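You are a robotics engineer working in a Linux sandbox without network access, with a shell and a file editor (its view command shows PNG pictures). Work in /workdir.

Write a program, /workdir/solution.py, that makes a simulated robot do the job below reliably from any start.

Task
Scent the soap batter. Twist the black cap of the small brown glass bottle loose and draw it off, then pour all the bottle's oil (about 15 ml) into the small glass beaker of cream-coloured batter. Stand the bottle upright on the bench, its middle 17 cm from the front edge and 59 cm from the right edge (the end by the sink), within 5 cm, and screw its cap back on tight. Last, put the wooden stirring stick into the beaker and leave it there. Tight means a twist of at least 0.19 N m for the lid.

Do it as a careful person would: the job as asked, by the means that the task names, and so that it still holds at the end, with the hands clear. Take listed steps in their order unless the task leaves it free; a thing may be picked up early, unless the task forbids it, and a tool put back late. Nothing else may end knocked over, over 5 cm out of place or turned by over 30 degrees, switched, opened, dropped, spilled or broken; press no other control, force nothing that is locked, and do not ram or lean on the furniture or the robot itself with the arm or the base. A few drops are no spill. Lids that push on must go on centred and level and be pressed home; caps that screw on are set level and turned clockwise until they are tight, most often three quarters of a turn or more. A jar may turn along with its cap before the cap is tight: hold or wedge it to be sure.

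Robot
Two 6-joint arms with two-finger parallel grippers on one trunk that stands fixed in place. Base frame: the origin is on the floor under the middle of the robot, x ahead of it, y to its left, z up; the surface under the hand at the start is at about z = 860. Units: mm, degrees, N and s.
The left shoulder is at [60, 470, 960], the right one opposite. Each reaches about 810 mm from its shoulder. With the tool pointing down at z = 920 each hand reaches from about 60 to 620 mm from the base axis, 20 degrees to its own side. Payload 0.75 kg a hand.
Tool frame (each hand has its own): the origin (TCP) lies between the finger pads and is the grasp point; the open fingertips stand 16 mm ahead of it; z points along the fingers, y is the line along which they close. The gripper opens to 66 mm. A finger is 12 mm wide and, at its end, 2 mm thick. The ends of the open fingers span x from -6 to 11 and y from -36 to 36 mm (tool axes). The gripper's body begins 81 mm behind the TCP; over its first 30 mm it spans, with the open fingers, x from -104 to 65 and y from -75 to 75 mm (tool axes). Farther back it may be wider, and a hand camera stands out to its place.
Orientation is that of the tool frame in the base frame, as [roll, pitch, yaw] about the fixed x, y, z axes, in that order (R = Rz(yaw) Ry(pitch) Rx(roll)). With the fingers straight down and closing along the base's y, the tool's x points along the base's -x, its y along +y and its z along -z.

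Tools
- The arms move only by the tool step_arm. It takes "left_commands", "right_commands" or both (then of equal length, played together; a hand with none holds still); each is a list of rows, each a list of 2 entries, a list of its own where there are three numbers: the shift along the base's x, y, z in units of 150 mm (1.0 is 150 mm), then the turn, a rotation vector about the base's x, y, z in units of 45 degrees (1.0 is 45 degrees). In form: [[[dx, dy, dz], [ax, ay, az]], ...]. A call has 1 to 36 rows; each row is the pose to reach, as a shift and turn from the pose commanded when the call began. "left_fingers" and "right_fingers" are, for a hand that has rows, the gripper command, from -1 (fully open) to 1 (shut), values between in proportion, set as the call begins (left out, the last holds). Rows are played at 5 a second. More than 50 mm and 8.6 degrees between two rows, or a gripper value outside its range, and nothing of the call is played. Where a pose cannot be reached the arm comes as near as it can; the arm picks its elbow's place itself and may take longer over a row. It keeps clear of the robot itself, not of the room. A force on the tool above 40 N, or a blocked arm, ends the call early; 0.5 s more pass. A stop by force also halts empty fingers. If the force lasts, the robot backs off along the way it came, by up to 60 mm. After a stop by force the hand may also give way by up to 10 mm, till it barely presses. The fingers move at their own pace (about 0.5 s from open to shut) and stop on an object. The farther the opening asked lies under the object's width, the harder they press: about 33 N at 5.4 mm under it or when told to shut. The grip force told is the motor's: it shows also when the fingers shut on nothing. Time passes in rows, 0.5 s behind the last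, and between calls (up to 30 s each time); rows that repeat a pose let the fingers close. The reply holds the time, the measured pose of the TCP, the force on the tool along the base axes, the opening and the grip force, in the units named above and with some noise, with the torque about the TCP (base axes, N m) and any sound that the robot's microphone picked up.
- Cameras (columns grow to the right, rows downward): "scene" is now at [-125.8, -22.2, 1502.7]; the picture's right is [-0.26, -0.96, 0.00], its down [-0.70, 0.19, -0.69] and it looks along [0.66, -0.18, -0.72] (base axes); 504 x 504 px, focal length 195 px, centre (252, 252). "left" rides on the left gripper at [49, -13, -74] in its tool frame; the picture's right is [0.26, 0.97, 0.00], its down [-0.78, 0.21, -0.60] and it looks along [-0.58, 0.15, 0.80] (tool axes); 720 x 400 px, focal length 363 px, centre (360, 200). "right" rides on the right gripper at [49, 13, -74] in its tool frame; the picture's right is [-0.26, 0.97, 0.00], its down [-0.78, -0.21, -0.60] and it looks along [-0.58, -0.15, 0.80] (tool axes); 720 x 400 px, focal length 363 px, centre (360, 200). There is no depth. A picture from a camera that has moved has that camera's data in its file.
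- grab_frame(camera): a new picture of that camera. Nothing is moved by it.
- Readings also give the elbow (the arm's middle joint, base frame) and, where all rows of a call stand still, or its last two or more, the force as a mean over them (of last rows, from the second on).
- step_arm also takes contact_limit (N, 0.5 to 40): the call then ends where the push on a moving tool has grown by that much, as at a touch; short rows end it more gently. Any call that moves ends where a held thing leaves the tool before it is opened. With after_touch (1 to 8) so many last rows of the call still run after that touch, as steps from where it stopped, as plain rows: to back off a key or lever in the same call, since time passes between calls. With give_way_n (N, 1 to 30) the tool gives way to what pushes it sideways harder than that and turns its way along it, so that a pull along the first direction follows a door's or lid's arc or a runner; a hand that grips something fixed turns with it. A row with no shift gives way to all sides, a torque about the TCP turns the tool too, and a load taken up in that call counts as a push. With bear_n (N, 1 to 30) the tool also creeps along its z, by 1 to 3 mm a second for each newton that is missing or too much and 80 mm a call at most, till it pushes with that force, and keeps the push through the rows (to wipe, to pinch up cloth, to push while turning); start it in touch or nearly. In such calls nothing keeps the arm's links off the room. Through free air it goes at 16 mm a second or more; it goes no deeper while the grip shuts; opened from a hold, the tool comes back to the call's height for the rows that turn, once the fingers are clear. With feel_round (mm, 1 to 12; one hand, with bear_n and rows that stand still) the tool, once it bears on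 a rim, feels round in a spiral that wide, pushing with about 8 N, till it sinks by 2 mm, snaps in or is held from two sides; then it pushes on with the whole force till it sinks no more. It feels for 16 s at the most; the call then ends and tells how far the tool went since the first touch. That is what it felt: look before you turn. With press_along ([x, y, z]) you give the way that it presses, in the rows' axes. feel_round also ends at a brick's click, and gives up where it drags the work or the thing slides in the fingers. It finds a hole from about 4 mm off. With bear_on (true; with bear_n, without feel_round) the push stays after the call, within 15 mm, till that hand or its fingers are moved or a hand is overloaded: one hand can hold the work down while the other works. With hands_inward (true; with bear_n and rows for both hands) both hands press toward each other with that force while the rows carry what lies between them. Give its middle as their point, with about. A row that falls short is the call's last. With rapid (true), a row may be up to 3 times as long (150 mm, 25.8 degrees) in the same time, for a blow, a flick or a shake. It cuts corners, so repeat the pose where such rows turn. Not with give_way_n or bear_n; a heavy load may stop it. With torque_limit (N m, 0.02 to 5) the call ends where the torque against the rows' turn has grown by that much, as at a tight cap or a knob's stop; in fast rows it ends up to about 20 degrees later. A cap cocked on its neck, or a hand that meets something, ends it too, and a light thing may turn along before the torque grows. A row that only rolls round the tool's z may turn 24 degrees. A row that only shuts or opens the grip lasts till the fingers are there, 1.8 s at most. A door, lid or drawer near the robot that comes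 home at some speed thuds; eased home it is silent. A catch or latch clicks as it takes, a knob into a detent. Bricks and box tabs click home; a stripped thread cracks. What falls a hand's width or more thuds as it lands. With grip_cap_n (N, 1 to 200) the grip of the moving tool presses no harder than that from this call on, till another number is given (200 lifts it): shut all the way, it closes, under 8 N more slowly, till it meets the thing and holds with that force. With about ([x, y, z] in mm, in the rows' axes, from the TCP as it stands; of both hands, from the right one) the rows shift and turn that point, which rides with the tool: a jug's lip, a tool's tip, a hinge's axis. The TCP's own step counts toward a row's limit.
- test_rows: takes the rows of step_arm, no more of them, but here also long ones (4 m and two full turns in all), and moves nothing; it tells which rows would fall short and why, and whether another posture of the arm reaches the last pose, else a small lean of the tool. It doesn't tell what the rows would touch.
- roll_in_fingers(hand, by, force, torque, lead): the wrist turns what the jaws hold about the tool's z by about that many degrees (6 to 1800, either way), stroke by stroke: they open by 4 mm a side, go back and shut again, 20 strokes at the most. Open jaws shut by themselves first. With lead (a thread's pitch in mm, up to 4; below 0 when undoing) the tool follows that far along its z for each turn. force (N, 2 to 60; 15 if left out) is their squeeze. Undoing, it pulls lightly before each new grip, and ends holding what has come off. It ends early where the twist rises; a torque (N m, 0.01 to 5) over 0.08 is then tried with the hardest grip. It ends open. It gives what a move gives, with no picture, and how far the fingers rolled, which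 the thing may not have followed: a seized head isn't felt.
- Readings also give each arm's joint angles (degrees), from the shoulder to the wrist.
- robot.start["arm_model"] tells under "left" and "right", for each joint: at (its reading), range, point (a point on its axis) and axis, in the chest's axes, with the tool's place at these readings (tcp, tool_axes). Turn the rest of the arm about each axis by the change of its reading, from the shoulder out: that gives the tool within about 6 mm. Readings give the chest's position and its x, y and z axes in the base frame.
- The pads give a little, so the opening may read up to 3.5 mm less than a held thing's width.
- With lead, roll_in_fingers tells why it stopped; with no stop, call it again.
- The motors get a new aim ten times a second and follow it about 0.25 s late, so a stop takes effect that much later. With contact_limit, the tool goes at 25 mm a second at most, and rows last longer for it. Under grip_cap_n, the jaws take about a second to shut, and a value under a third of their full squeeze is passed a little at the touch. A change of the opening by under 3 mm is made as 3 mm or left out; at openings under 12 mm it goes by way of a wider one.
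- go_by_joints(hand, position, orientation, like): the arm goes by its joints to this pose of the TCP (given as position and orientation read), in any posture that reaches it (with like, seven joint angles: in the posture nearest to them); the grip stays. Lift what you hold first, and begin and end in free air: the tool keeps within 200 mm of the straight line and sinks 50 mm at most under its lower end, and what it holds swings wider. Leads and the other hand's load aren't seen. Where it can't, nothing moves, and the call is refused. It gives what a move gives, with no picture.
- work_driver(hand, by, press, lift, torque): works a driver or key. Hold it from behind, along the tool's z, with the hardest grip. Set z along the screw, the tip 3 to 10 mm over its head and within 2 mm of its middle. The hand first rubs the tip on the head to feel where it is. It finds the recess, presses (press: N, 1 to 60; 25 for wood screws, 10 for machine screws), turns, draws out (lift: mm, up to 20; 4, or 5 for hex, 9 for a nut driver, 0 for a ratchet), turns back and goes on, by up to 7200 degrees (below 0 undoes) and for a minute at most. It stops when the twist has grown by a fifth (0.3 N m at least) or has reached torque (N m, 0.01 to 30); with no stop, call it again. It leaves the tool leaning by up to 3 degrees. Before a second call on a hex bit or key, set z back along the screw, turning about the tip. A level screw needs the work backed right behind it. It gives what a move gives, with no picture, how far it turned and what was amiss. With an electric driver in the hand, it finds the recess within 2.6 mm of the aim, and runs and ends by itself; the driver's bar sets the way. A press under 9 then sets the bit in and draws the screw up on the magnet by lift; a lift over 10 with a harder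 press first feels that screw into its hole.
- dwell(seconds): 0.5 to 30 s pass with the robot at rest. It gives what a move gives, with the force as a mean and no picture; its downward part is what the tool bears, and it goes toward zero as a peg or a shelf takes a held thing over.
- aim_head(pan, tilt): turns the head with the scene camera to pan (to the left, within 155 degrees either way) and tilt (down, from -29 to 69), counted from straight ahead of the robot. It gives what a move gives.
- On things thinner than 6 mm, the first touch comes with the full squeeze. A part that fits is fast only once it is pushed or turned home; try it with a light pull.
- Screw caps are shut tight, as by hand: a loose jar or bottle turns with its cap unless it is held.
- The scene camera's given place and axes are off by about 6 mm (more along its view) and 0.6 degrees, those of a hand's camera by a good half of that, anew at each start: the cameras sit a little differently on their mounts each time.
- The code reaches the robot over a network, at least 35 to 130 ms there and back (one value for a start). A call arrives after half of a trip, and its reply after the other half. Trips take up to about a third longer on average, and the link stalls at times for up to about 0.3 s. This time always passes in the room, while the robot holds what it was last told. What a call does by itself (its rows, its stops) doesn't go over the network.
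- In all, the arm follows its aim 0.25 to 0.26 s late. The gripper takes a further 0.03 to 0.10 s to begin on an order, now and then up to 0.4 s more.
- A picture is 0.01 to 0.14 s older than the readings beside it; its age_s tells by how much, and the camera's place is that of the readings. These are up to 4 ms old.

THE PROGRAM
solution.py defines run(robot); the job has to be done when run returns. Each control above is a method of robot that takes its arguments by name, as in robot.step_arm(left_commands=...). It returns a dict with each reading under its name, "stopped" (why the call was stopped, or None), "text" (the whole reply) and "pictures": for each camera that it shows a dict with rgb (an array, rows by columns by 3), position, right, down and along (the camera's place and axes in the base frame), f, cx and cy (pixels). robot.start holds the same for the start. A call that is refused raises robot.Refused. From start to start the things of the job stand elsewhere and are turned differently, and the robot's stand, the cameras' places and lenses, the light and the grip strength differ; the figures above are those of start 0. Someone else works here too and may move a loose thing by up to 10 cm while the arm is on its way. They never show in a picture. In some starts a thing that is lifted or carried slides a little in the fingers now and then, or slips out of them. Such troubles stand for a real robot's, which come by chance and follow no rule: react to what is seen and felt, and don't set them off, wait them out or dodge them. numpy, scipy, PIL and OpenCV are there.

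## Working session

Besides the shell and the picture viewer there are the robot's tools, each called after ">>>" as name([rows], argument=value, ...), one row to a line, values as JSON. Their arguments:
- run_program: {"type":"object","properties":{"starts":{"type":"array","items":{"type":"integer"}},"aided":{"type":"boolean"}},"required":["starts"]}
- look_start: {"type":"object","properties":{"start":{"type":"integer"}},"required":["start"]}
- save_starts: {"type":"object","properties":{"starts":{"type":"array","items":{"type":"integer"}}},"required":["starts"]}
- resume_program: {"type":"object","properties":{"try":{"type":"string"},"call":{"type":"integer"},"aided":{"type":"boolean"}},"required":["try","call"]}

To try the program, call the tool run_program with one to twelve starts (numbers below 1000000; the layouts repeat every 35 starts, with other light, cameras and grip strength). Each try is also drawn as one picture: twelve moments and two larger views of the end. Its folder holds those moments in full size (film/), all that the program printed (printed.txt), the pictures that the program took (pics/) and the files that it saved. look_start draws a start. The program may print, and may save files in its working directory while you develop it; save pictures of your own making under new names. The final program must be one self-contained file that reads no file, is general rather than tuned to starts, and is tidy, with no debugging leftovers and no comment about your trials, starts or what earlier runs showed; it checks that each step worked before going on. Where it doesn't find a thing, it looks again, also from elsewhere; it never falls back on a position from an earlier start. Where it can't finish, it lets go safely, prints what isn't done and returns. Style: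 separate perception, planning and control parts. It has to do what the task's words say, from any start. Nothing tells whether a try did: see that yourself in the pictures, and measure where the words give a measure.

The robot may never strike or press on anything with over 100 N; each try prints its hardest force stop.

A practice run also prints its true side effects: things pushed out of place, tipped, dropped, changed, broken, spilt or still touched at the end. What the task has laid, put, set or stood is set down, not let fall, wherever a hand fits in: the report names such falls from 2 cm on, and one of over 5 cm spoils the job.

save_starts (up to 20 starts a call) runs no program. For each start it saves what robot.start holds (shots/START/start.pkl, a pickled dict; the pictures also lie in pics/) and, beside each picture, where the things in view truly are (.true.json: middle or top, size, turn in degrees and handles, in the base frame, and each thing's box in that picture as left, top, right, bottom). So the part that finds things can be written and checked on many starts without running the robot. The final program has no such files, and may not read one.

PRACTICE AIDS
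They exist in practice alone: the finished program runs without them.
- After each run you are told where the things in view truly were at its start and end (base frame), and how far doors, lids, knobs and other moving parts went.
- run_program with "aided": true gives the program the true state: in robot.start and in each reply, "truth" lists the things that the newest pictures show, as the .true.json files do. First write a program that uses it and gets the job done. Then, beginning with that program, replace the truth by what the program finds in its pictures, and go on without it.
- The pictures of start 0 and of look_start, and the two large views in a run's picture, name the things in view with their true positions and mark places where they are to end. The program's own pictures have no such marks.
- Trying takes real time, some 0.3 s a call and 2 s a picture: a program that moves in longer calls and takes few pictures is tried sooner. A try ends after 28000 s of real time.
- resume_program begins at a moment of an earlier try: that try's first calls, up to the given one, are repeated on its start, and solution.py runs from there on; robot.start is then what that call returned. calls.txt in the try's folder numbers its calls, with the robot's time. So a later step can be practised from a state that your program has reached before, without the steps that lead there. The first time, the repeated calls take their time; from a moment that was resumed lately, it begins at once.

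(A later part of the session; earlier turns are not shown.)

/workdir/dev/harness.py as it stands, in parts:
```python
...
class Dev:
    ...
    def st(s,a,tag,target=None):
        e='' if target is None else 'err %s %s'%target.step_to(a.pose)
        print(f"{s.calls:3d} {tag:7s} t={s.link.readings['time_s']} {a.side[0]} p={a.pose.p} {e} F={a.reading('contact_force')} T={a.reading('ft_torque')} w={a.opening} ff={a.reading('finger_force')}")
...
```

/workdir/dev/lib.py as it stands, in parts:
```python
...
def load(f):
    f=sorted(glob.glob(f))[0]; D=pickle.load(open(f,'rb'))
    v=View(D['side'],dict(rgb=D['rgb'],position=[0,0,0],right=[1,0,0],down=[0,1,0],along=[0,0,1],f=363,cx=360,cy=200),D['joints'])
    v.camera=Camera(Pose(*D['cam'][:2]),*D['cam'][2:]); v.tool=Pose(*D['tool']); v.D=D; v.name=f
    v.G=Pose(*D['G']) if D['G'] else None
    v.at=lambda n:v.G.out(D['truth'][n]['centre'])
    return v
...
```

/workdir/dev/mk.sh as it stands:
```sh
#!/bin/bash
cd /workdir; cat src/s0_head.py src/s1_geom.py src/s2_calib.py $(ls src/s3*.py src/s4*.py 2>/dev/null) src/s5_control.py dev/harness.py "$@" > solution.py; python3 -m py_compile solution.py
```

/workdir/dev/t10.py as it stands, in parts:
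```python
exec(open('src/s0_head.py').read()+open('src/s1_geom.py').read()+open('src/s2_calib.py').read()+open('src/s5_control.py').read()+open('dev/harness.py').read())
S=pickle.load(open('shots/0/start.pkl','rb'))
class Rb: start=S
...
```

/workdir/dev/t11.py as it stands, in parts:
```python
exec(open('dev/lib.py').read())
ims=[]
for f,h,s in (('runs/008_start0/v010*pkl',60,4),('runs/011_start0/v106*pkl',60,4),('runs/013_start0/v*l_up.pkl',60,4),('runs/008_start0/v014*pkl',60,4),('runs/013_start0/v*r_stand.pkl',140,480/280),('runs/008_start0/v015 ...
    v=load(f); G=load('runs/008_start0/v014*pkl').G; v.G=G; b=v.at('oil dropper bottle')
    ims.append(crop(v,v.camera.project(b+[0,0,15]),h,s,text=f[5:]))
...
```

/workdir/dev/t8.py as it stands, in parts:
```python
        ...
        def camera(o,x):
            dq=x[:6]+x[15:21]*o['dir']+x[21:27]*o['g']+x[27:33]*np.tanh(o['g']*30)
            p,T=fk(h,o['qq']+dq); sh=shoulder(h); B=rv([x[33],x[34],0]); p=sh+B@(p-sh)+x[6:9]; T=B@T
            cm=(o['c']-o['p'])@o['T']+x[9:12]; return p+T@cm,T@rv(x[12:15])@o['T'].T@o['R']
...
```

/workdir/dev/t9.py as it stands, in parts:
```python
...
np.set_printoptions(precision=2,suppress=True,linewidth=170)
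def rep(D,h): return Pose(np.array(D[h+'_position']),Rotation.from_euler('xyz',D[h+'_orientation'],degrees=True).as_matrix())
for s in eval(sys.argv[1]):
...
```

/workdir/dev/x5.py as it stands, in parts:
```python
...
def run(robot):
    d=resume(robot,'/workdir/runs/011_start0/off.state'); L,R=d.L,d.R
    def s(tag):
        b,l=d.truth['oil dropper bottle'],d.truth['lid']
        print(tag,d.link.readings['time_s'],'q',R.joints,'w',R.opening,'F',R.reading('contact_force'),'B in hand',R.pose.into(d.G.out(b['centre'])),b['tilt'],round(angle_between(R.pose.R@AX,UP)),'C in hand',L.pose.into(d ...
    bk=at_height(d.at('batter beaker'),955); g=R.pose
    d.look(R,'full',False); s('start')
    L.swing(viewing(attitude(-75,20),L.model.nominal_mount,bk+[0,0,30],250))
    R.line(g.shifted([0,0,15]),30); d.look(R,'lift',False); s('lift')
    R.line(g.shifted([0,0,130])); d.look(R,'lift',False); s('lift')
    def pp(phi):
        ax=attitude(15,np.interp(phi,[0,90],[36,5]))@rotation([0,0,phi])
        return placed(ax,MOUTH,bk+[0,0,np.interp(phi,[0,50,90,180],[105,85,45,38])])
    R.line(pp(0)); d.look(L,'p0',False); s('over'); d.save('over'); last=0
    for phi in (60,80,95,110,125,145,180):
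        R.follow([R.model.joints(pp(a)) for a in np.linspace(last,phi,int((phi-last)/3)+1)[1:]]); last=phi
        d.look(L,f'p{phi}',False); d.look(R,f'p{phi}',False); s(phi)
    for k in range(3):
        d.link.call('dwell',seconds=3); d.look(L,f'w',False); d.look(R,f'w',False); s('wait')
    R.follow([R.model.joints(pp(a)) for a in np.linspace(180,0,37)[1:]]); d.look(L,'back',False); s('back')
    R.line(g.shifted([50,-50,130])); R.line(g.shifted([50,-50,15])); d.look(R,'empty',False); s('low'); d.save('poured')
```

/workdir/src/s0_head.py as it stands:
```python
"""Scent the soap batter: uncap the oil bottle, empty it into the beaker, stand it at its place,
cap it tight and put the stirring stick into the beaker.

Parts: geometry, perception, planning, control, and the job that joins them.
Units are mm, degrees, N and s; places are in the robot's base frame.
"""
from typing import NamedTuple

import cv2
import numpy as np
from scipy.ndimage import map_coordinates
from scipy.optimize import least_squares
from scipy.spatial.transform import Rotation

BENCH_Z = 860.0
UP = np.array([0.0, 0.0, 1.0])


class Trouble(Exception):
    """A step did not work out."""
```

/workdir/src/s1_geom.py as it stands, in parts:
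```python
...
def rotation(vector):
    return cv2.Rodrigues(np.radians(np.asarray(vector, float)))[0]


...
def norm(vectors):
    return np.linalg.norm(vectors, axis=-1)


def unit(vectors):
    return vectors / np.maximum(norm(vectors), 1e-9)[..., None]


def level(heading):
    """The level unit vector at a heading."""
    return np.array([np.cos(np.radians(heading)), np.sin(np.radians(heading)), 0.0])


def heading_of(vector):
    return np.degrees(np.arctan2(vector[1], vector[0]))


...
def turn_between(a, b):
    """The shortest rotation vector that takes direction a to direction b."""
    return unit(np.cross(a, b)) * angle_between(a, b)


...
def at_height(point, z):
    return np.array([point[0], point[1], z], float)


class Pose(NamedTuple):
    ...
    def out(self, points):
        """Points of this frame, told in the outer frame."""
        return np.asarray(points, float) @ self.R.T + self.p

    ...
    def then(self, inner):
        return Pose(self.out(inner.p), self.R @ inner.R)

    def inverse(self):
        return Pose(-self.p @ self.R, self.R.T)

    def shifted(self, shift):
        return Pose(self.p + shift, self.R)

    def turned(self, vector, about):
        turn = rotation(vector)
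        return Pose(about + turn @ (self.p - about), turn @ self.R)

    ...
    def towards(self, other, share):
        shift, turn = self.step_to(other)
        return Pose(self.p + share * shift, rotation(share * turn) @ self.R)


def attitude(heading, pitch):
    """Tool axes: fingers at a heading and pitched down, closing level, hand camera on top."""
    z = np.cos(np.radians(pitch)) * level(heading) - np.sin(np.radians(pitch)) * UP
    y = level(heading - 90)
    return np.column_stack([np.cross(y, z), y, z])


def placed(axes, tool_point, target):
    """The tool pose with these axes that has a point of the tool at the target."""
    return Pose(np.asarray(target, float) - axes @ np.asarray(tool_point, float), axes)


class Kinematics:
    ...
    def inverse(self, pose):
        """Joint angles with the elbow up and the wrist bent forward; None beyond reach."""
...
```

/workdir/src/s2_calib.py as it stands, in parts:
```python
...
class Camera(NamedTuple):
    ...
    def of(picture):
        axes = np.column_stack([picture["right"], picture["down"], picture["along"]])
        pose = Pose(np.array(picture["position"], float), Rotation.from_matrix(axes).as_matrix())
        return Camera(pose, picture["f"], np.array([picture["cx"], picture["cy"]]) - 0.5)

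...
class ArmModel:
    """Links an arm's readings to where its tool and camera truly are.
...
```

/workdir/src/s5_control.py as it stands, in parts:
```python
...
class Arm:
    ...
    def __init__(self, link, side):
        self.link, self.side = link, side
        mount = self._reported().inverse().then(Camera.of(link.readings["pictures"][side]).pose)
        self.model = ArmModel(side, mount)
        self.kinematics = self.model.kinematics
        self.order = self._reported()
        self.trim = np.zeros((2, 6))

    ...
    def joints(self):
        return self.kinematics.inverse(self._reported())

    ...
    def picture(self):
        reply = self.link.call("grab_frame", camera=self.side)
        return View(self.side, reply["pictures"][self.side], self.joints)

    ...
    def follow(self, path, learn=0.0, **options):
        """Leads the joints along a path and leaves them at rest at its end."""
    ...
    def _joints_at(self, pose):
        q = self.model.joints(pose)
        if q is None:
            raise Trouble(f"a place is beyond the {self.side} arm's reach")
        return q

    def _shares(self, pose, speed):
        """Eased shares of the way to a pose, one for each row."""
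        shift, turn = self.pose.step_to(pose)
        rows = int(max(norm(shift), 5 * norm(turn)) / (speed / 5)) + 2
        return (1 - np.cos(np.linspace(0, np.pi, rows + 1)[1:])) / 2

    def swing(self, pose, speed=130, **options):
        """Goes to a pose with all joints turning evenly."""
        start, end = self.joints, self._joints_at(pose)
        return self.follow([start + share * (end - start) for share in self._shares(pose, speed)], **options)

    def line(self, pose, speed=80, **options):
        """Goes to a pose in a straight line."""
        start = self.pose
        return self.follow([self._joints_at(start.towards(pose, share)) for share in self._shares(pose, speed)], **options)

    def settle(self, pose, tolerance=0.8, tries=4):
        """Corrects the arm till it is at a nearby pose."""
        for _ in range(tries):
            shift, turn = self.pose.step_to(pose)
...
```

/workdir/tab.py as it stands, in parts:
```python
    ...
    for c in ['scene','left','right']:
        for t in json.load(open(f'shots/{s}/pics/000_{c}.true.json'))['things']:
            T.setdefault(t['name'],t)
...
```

View /workdir/v/a.png

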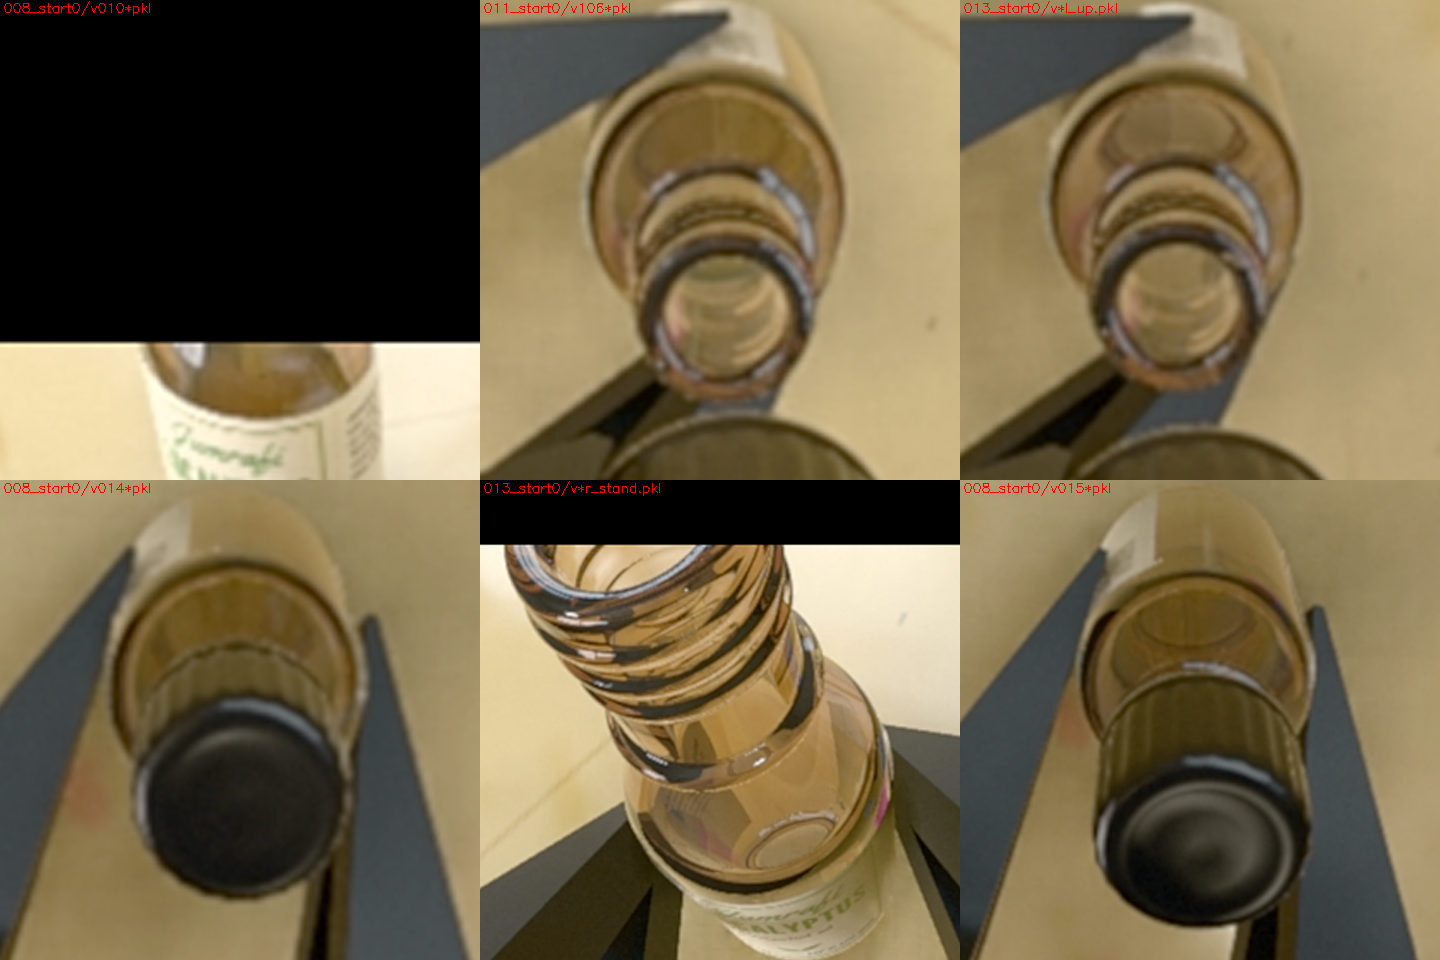

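```bash
cd /workdir/src
python3 - <<'E'
s=open('s0_head.py').read()
s=s.replace('''UP = np.array([0.0, 0.0, 1.0])
''','''UP = np.array([0.0, 0.0, 1.0])

BOTTLE_HEIGHT, BOTTLE_RADIUS = 80.0, 16.0
CAP_HEIGHT, CAP_RADIUS = 18.0, 12.0
CAP_TOP_TIGHT, CAP_TOP_LOOSE = 83.0, 87.0       # over the bottle's foot
THREAD_PITCH = 4.0
BEAKER_HEIGHT, BEAKER_RADIUS, BEAKER_FLOOR = 95.0, 35.0, 4.0
STICK_LENGTH, STICK_WIDTH, STICK_THICKNESS = 190.0, 16.0, 7.0
POT_HEIGHT, POT_FLOOR = 90.0, 4.0

PLACE_FROM_FRONT, PLACE_FROM_RIGHT, PLACE_TOLERANCE = 170.0, 590.0, 50.0
TIGHT_TWIST = 0.19
''')
open('s0_head.py','w').write(s)
s=open('s1_geom.py').read()
s=s.replace('''def attitude(''','''def upright(point):
    return Pose(np.asarray(point, float), np.eye(3))


def box(xs, ys, zs):
    return np.array([[x, y, z] for x in xs for y in ys for z in zs], float)


# Points on the outside of an open hand, in its tool frame: fingers, rail, camera, bracket, wrist.
HAND = np.concatenate([
    box([-2, 10], [-36, 36], [16]), box([-10, 24], [-50, 50], [-35]), box([-14, 26], [-60, 60], [-60]),
    box([-18, 18], np.linspace(-75, 75, 5), [-81, -110]), box([57], [-23, 23], [-67]), box([65], [-23, 23], [-81]),
    box([-60, -102], [-30, 0, 30], [-95]), box([-111], [-30, 0, 30], [-117]),
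    box([-35, 35], [-35, 35], [-150, -200])])


def attitude(''')
open('s1_geom.py','w').write(s)
s=open('s5_control.py').read()
a=s.index('    def swing('); b=s.index('    def line(')
s=s[:a]+'''    def swing(self, pose, speed=130):
        """Goes to a pose with all joints turning evenly, the hand never lower than at either end."""
        start, end = self.joints, self._joints_at(pose)
        floor, path = min(lowest(self.pose), lowest(pose)), []
        for share in self._shares(pose, speed):
            q = start + share * (end - start)
            tool = self.model.tool(q)
            raised = self.model.joints(tool.shifted(max(floor - lowest(tool), 0) * UP))
            path.append(q if raised is None else raised)
        return self.follow(path)

'''+s[b:]
s=s.replace('''        start = self.pose
        return self.follow([self._joints_at(start.towards(pose, share)) for share in self._shares(pose, speed)], **options)
''','''        start = self.pose
        return self.through([start.towards(pose, share) for share in self._shares(pose, speed)], **options)

    def through(self, poses, **options):
        return self.follow([self._joints_at(pose) for pose in poses], **options)
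''')
open('s5_control.py','w').write(s)
E
cat > s4_plan.py <<'E'
# ======================================================================== planning

PARKED = {"left": Pose(np.array([290.0, 350, 1130]), attitude(60, 90)),
          "right": Pose(np.array([300.0, -300, 1130]), attitude(20, 55))}
FREE_HEIGHT = BENCH_Z + BEAKER_HEIGHT + 22      # above all that stands on the bench's front half

# The right hand holds the bottle from behind and above, low enough to leave the cap free.
HOLD_PITCH, HOLD_HEIGHT, HOLD_POINT = 37.0, 33.0, np.array([4.0, 0.0, 9.0])
# The left hand holds the cap from above. It turns between these headings, counted from the right
# hand's, without meeting the right hand's camera.
CAP_POINT, STROKE_ENDS = np.array([1.0, 0.0, 0.0]), (-10.0, 48.0)
STICK_POINT, STICK_HOLD_HEIGHT = np.array([4.0, 0.0, 5.0]), 165.0

# Views for the survey: heading, pitch and roll of the hand, the place on the bench, its distance.
SURVEY_VIEWS = {
    "left": [(180, 90, 0, (360, 110), 310), (120, 100, 0, (350, 100), 290), (70, 80, 0, (350, 100), 280),
             (10, 78, 0, (350, 130), 280), (35, 90, 0, (350, 130), 270)],
    "right": [(180, 90, 0, (420, -70), 330), (125, 85, 0, (300, -400), 330), (110, 85, 0, (350, -90), 300),
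              (40, 60, 0, (350, 20), 290), (20, 40, 25, (350, 90), 300), (45, 32, -20, (380, 70), 300),
              (15, 35, 0, (500, -20), 340)]}


def lowest(pose):
    return pose.out(HAND)[:, 2].min()


def viewing(model, axes, target, distance, rise=0.3):
    """The tool pose from which the camera sees a target above the middle of its picture."""
    return placed(axes, model.nominal_mount.out(unit(np.array([0, -rise, 1])) * distance), target)


def survey_poses(side, model):
    return [viewing(model, attitude(heading, pitch) @ rotation([0, 0, roll]), at_height(place, BENCH_Z), distance)
            for heading, pitch, roll, place, distance in SURVEY_VIEWS[side]]


def comfort(model, poses):
    """1 if the arm takes all poses with ease; 0 or less if it is stretched or twisted at one."""
    worst = 1.0
    for pose in poses:
        q = model.joints(pose)
        if q is None:
            return -9.0
        worst = min(worst, (q[2] - 28) / 22, (160 - q[2]) / 20, (q[4] - 14) / 14, (122 - q[4]) / 8,
                    (66 - q[1]) / 10, (168 - abs(q[3])) / 20, (168 - abs(q[5])) / 15)
    return worst


def room(poses, beaker):
    """1 if the hand stays well off the beaker at all poses; 0 or less if it all but touches."""
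    points = np.concatenate([pose.out(HAND) for pose in poses])
    beside = norm(points[:, :2] - beaker[:2]) - BEAKER_RADIUS - 5
    above = points[:, 2] - BENCH_Z - BEAKER_HEIGHT
    return min((np.maximum(beside, above).min() - 8) / 22, 1.0)


def best(options):
    """Of (margin, cost, plan) options, the plan with the best margin less cost; None if none has a margin."""
    options = [option for option in options if option[0] > 0]
    return max(options, key=lambda option: option[0] - option[1])[2] if options else None


def hold_pose(foot, heading):
    return placed(attitude(heading, HOLD_PITCH), HOLD_POINT, foot + HOLD_HEIGHT * UP)


def over_hold(hold, share=1.0):
    """A pose on the right hand's way down to the bottle."""
    return hold.shifted(share * (110 * UP - 25 * level(heading_of(hold.R[:, 2]))))


def cap_pose(top, heading):
    return placed(attitude(heading, 90), CAP_POINT, top)


def hold_options(models, foot, beaker):
    """Ways for the right hand to hold a standing bottle while the left hand works its cap."""
    for heading in range(-10, 80, 5):
        way = [over_hold(hold_pose(foot, heading), share) for share in (0, 0.2, 0.4, 0.6, 1)]
        caps = [cap_pose(foot + height * UP, heading + end) for end in STROKE_ENDS for height in (80, 160)]
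        margin = min(comfort(models["right"], way + [way[0].shifted(125 * UP)]), comfort(models["left"], caps), room(way, beaker))
        yield margin, abs(heading - 30) / 200, heading


def plan_hold(models, foot, beaker):
    """The right hand's heading for a standing bottle; None if the hand cannot get at it."""
    return best(hold_options(models, foot, beaker))


def plan_stand(models, middle, spots, beaker):
    """The spot and heading for standing the bottle that suit both hands, near the middle if it can be."""
    return best((margin, cost + norm(spot - middle) / 80, (spot, heading))
                for spot in spots for margin, cost, heading in hold_options(models, spot, beaker))


def around(middle, radii):
    return [middle + radius * level(heading) for radius in radii for heading in range(0, 360, 45 if radius else 360)]


def pour_poses(heading, bottle, beaker):
    """Poses, 3 degrees of roll apart, that turn the held bottle over with its mouth above the beaker."""
    mouth = bottle.out(BOTTLE_HEIGHT * UP)
    ring = BOTTLE_RADIUS * np.array([level(angle) for angle in range(0, 360, 45)])
    outside = np.concatenate([HAND[np.abs(HAND[:, 1]) != 36], bottle.out(ring), bottle.out(ring + 50 * UP)])
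    poses = []
    for roll in np.linspace(0, 180, 61):
        axes = attitude(heading, np.interp(roll, [0, 90], [HOLD_PITCH, 5])) @ rotation([0, 0, roll])
        lead = (axes @ bottle.R[:, 2]) * [5, 5, 0]
        height = BEAKER_HEIGHT + np.interp(roll, [0, 45, 85, 180], [115, 85, 42, 38])
        pose = placed(axes, mouth, at_height(beaker, BENCH_Z + height) - lead)
        points = pose.out(outside)
        near = norm(points[:, :2] - beaker[:2]) < BEAKER_RADIUS + 15
        lack = BENCH_Z + BEAKER_HEIGHT + 14 - points[near, 2].min(initial=np.inf)
        poses.append(pose.shifted(max(lack, 0) * UP))
    return poses


def plan_pour(model, bottle, beaker):
    options = [(heading, pour_poses(heading, bottle, beaker)) for heading in range(-15, 40, 5)]
    return best((comfort(model, poses[::4]), abs(heading - 15) / 150, poses) for heading, poses in options)


def plan_watch(model, beaker):
    """A pose of the left hand, well off the pouring hand, that shows the beaker above the held cap."""
    target = at_height(beaker, BENCH_Z + 70)
    options = [(heading, viewing(model, attitude(heading, 28), target, 350, 0.38)) for heading in range(-100, -55, 5)]
    return best((comfort(model, [pose]), abs(heading + 75) / 100, pose) for heading, pose in options)


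def stick_pose(stick, heading, pitch):
    return placed(attitude(heading, pitch), STICK_POINT, stick.out(STICK_HOLD_HEIGHT * UP))


def before_stick(grasp):
    return grasp.shifted(25 * UP - 70 * level(heading_of(grasp.R[:, 2])))


def plan_stick_grasp(model, stick):
    """A grasp of the stick's upper end from which it can be drawn out of its pot."""
    options = []
    for heading in range(-10, 30, 5):
        for pitch in range(0, 40, 5):
            grasp = stick_pose(stick, heading, pitch)
            margin = comfort(model, [before_stick(grasp), grasp, grasp.shifted((POT_HEIGHT + 30) * UP)])
            options.append((margin, abs(heading) / 60 + abs(pitch - 20) / 150, grasp))
    return best(options)


def plan_stick_drop(model, stick, beaker):
    """Poses with the held stick upright over the beaker, on its floor, and leaning towards its rim."""
    options = []
    for heading in range(-20, 55, 5):
        axes = attitude(heading, 20)
        axes = rotation(turn_between(axes @ stick.R[:, 2], UP)) @ axes
        foot = at_height(beaker, BENCH_Z + BEAKER_FLOOR + 2)
        down = placed(axes, stick.p, foot)
        poses = [down.shifted((BEAKER_HEIGHT + 35) * UP), down, down.turned(14 * level(heading + 90), foot)]
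        options.append((comfort(model, poses), abs(heading - 10) / 150, poses))
    return best(options)


E
cat > ../dev/t12.py <<'E'
exec(open('dev/lib.py').read())
S=pickle.load(open('shots/0/start.pkl','rb'))
def rep(D,h): return Pose(np.array(D[h+'_position']),Rotation.from_euler('xyz',D[h+'_orientation'],degrees=True).as_matrix())
M={h:ArmModel(h,rep(S,h).inverse().then(Camera.of(S['pictures'][h]).pose)) for h in ('left','right')}
for h in M:
    for p in survey_poses(h,M[h])+[PARKED[h]]: print(h,p.p,M[h].joints(p),round(comfort(M[h],[p]),1),round(lowest(p)))
g=hold_pose(np.zeros(3),0); bottle=g.inverse()
seen=set()
for s in range(35):
    T={}
    for c in('scene','left','right'): T.update({t['name']:t for t in json.load(open(f'shots/{s}/pics/000_{c}.true.json'))['things']})
    b=at_height(T['oil dropper bottle']['centre'],860); k=at_height(T['batter beaker']['centre'],860); st=upright(at_height(T['stirring stick']['centre'],864)); goal=b+[50,-60,0]
    h=plan_hold(M,b,k); sp=plan_stand(M,goal,around(goal,(0,12,24)),k); pp=plan_pour(M['right'],bottle,k); w=plan_watch(M['left'],k); sg=plan_stick_grasp(M['right'],st); dr=plan_stick_drop(M['right'],sg.inverse().then(st),k)
    print(s,b[:2],k[:2]-b[:2]+[330,140],'hold',h,round(max(o[0] for o in hold_options(M,b,k)),1),'stand',(sp[0]-goal)[:2],sp[1],'pour',round(heading_of(pp[0].R[:,2])),round(comfort(M['right'],pp),1),'watch',round(comfort(M['left'],[w]),1),'stick',round(heading_of(sg.R[:,2])),round(np.degrees(np.arcsin(-sg.R[2,2]))),round(comfort(M['right'],[sg,sg.shifted(120*UP)]),1),'drop',dr and (round(heading_of(dr[0].R[:,2])),float(round(comfort(M['right'],dr),1))))
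print([round(p.out(bottle.out(80*UP))[2]-955) for p in pp[::4]])
E
cd ..; python3 dev/t12.py
```

```text
left [ 306.4   96.5 1078.2] [ 56.6  18.5  61.4   0.  100.1  56.6] 1.0 1062
left [ 299.3  164.2 1048.2] [51.2 -1.1 94.1  1.6 77.1 -9.1] 1.0 1031
left [ 343.2  113.2 1054.7] [ 55.1  24.2  57.7  -8.4 103.8 -56.5] 1.0 1039
left [ 351.4  141.4 1054.9] [  53.3   11.6   76.7  -10.7   86.3 -116.5] 1.0 1039
left [ 377.4  161.5 1040.6] [  44.2   16.5   71.6   -0.    91.9 -100.8] 1.0 1025
left [ 290.  350. 1130.] [ 27.6 -17.6  94.9  -0.  102.7 -92.4] 1.0 1114
right [ 360.   -53.4 1096.8] None -9.0 1081
right [ 291.2 -358.4 1101.1] [ 22.  -18.4 101.4   4.9  98.1  77.6] 1.0 1085
right [ 352.3  -55.4 1072.1] [ 53.2  32.4  40.1   4.3 104.7 124.4] 0.5 1056
right [ 313.2  -28.  1055.9] [  64.9   11.2   81.3  -14.    60.5 -151.1] 1.0 1041
right [ 235.3   12.2 1024.3] [ 85.8  16.2  88.9 -52.4  61.9 -68.5] 1.0 1001
right [ 271.6  -32.8 1014.5] [  73.9    0.8  116.7  -72.8   25.4 -112.6] 0.8 975
right [ 344.8  -79.7 1053. ] [ 70.    4.4 102.4 -58.4  52.  -95.7] 1.0 1024
right [ 300. -300. 1130.] [  44.7  -32.4  113.1  -15.    67.5 -153.5] 1.0 1116
0 [330. 140.] [485. -28.] hold 30 1.0 stand [0. 0.] 30 pour 15 1.0 watch 1.0 stick -5 20 1.0 drop (10, 1.0)
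1 [330. 140.] [574.   3.] hold 30 1.0 stand [0. 0.] 30 pour 20 0.9 watch 1.0 stick -5 20 1.0 drop (30, 0.1)
2 [330. 140.] [530.  -3.] hold 30 1.0 stand [0. 0.] 30 pour 15 1.0 watch 1.0 stick -5 20 1.0 drop (20, 1.0)
3 [330. 140.] [442. -26.] hold 30 1.0 stand [0. 0.] 30 pour 15 1.0 watch 1.0 stick -5 20 1.0 drop (10, 1.0)
4 [330. 140.] [433. -15.] hold 30 1.0 stand [0. 0.] 20 pour 15 1.0 watch 1.0 stick -5 20 1.0 drop (10, 1.0)
5 [330. 140.] [504. -39.] hold 30 1.0 stand [0. 0.] 30 pour 15 1.0 watch 1.0 stick -5 20 1.0 drop (10, 1.0)
6 [330. 190.] [566.   5.] hold 50 0.7 stand [0. 0.] 35 pour 30 0.1 watch 1.0 stick 0 10 1.0 drop None
7 [330. 140.] [570. -33.] hold 30 1.0 stand [0. 0.] 30 pour 15 1.0 watch 1.0 stick -5 20 1.0 drop (20, 0.8)
8 [330. 140.] [396. -17.] hold 30 1.0 stand [-17.  17.] 15 pour 15 1.0 watch 1.0 stick -5 20 1.0 drop (10, 1.0)
9 [330. 140.] [454.  -7.] hold 30 1.0 stand [0. 0.] 30 pour 15 1.0 watch 1.0 stick -5 20 1.0 drop (10, 1.0)
10 [330. 140.] [557.   2.] hold 30 1.0 stand [0. 0.] 30 pour 20 1.0 watch 1.0 stick -5 20 1.0 drop (25, 0.5)
11 [330. 140.] [425. -36.] hold 30 1.0 stand [0. 0.] 25 pour 15 1.0 watch 1.0 stick -5 20 1.0 drop (10, 1.0)
12 [330. 190.] [405. -78.] hold 50 0.7 stand [0. 0.] 30 pour 15 1.0 watch 1.0 stick 0 10 1.0 drop (10, 1.0)
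13 [330. 140.] [570.   0.] hold 30 1.0 stand [0. 0.] 30 pour 20 1.0 watch 1.0 stick -5 20 1.0 drop (30, 0.2)Traceback (most recent call last):
  File "/workdir/dev/t12.py", line 14, in <module>
    print(s,b[:2],k[:2]-b[:2]+[330,140],'hold',h,round(max(o[0] for o in hold_options(M,b,k)),1),'stand',(sp[0]-goal)[:2],sp[1],'pour',round(heading_of(pp[0].R[:,2])),round(comfort(M['right'],pp),1),'watch',round(comfort(M['left'],[w]),1),'stick',round(heading_of(sg.R[:,2])),round(np.degrees(np.arcsin(-sg.R[2,2]))),round(comfort(M['right'],[sg,sg.shifted(120*UP)]),1),'drop',dr and (round(heading_of(dr[0].R[:,2])),float(round(comfort(M['right'],dr),1))))
                                                                                                                                                        ~~^^^
TypeError: 'NoneType' object is not subscriptable
```

```bash
cd /workdir; python3 - <<'E'
s=open('src/s4_plan.py').read()
a=s.index('def pour_poses'); b=s.index('def plan_watch')
s=s[:a]+'''def pour_poses(heading, bottle, beaker, short):
    """Poses, 3 degrees of roll apart, that turn the held bottle over with its mouth above the beaker.

    short: how far the mouth stays short of the beaker's middle, to spare the arm's reach.
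    """
    mouth = bottle.out(BOTTLE_HEIGHT * UP)
    ring = BOTTLE_RADIUS * np.array([level(angle) for angle in range(0, 360, 45)])
    outside = np.concatenate([HAND[HAND[:, 2] < 0], bottle.out(ring), bottle.out(ring + 50 * UP)])
    poses = []
    for roll in np.linspace(0, 180, 61):
        axes = attitude(heading, np.interp(roll, [0, 60], [HOLD_PITCH, 5])) @ rotation([0, 0, roll])
        throw = (axes @ bottle.R[:, 2]) * [5, 5, 0]
        back = (short + np.interp(roll, [0, 54], [55, 0])) * level(heading)
        height = BEAKER_HEIGHT + np.interp(roll, [0, 45, 85, 180], [115, 85, 42, 38])
        pose = placed(axes, mouth, at_height(beaker, BENCH_Z + height) - throw - back)
        points = pose.out(outside)
        near = norm(points[:, :2] - beaker[:2]) < BEAKER_RADIUS + 15
        lack = BENCH_Z + BEAKER_HEIGHT + 14 - points[near, 2].min(initial=np.inf)
        poses.append(pose.shifted(max(lack, 0) * UP))
    return poses


def plan_pour(model, bottle, beaker):
    options = [(abs(heading - 15) / 150 + short / 25, pour_poses(heading, bottle, beaker, short))
               for heading in range(-15, 44, 4) for short in (0, 6, 12)]
    return best((comfort(model, poses[::4]), cost, poses) for cost, poses in options)


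'''+s[b:]
a=s.index('def plan_stick_drop')
s=s[:a]+'''def plan_stick_drop(model, stick, beaker):
    """Poses with the held stick over the beaker, and on its floor, leaning almost to its rim."""
    options = []
    for heading in range(-20, 55, 5):
        for side in (-90, -135, 180):
            towards = level(heading + side)
            axes = attitude(heading, 20)
            axes = rotation(turn_between(axes @ stick.R[:, 2], UP + 0.28 * towards)) @ axes
            down = placed(axes, stick.p, at_height(beaker, BENCH_Z + BEAKER_FLOOR + 3) - 5 * towards)
            poses = [down.shifted((BEAKER_HEIGHT + 25) * UP), down]
            margin = min(comfort(model, poses), (lowest(down) - BENCH_Z - 42) / 20)
            options.append((margin, abs(heading - 10) / 150, poses))
    return best(options)


'''
s=s.replace("(180, 90, 0, (420, -70), 330)","(180, 90, 0, (380, -130), 330)").replace("(45, 32, -20, (380, 70), 300)","(42, 34, -20, (380, 70), 310)")
s=s.replace("(q[2] - 28) / 22","(q[2] - 24) / 24").replace("(q[4] - 14) / 14","(q[4] - 11) / 14")
open('src/s4_plan.py','w').write(s)
t=open('dev/t12.py').read()
t=t[:t.index("    print(s,b[:2]")]+'''    c=lambda P:float(round(comfort(M['right'],P),1)); hd=lambda p:round(heading_of(p.R[:,2]))
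    if pp is None or dr is None or c(pp)<1 or c(dr)<1 or c([sg,sg.shifted(120*UP)])<1: print(s,b[:2],k[:2],'hold',h,'stand',(sp[0]-goal)[:2],sp[1],'pour',pp and (hd(pp[0]),c(pp),norm(pp[-1].out(bottle.out(80*UP))-k)[()].round(),(pp[-1].out(bottle.out(80*UP))-k)[:2]),'watch',round(comfort(M['left'],[w]),1),'stick',st.p[:2],hd(sg),round(np.degrees(np.arcsin(-sg.R[2,2]))),c([sg,sg.shifted(120*UP)]),'drop',dr and (hd(dr[0]),c(dr),round(lowest(dr[1]))))
print([round(p.out(bottle.out(80*UP))[2]-955) for p in pp[::4]],[round(lowest(p)) for p in pp[::4]])
'''
t=t.replace("    for p in survey_poses(h,M[h])+[PARKED[h]]: print(h,p.p,M[h].joints(p),round(comfort(M[h],[p]),1),round(lowest(p)))","    print([(float(round(comfort(M[h],[p]),1)),round(lowest(p))) for p in survey_poses(h,M[h])])")
open('dev/t12.py','w').write(t)
E
time python3 dev/t12.py
```

```text
[(1.0, 1062), (1.0, 1031), (1.0, 1039), (1.0, 1039), (1.0, 1025)]
[(1.0, 1081), (1.0, 1085), (0.7, 1056), (1.0, 1041), (1.0, 1001), (1.0, 993), (1.0, 1024)]
6 [330. 190.] [566.  55.] hold 55 stand [0. 0.] 30 pour (29, 0.7, np.float64(133.0), array([2.9, 1.6])) watch 1.0 stick [ 720. -230.] 0 15 1.0 drop (23, 0.9, 942)
14 [380. 190.] [613.  46.] hold 55 stand [0. 0.] 40 pour (33, 0.1, np.float64(133.0), array([2.8, 1.8])) watch 1.0 stick [ 770. -230.] 0 0 0.6 drop (12, 0.3, 909)
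15 [380. 140.] [544. -40.] hold 35 stand [-17.  17.] 30 pour (13, 1.0, np.float64(133.0), array([3.3, 0.8])) watch 1.0 stick [ 770. -280.] -5 0 0.9 drop (7, 1.0, 909)
17 [380. 190.] [481. -46.] hold 55 stand [0. 0.] 40 pour (13, 1.0, np.float64(133.0), array([3.3, 0.8])) watch 1.0 stick [ 770. -230.] 0 0 0.6 drop (7, 1.0, 909)
[115, 107, 99, 91, 82, 90, 76, 72, 68, 55, 47, 40, 40, 39, 39, 38] [1001, 974, 954, 942, 934, 952, 947, 951, 957, 951, 954, 961, 968, 969, 971, 975]
real	0m19.754s
user	0m19.808s
sys	0m0.048s
```

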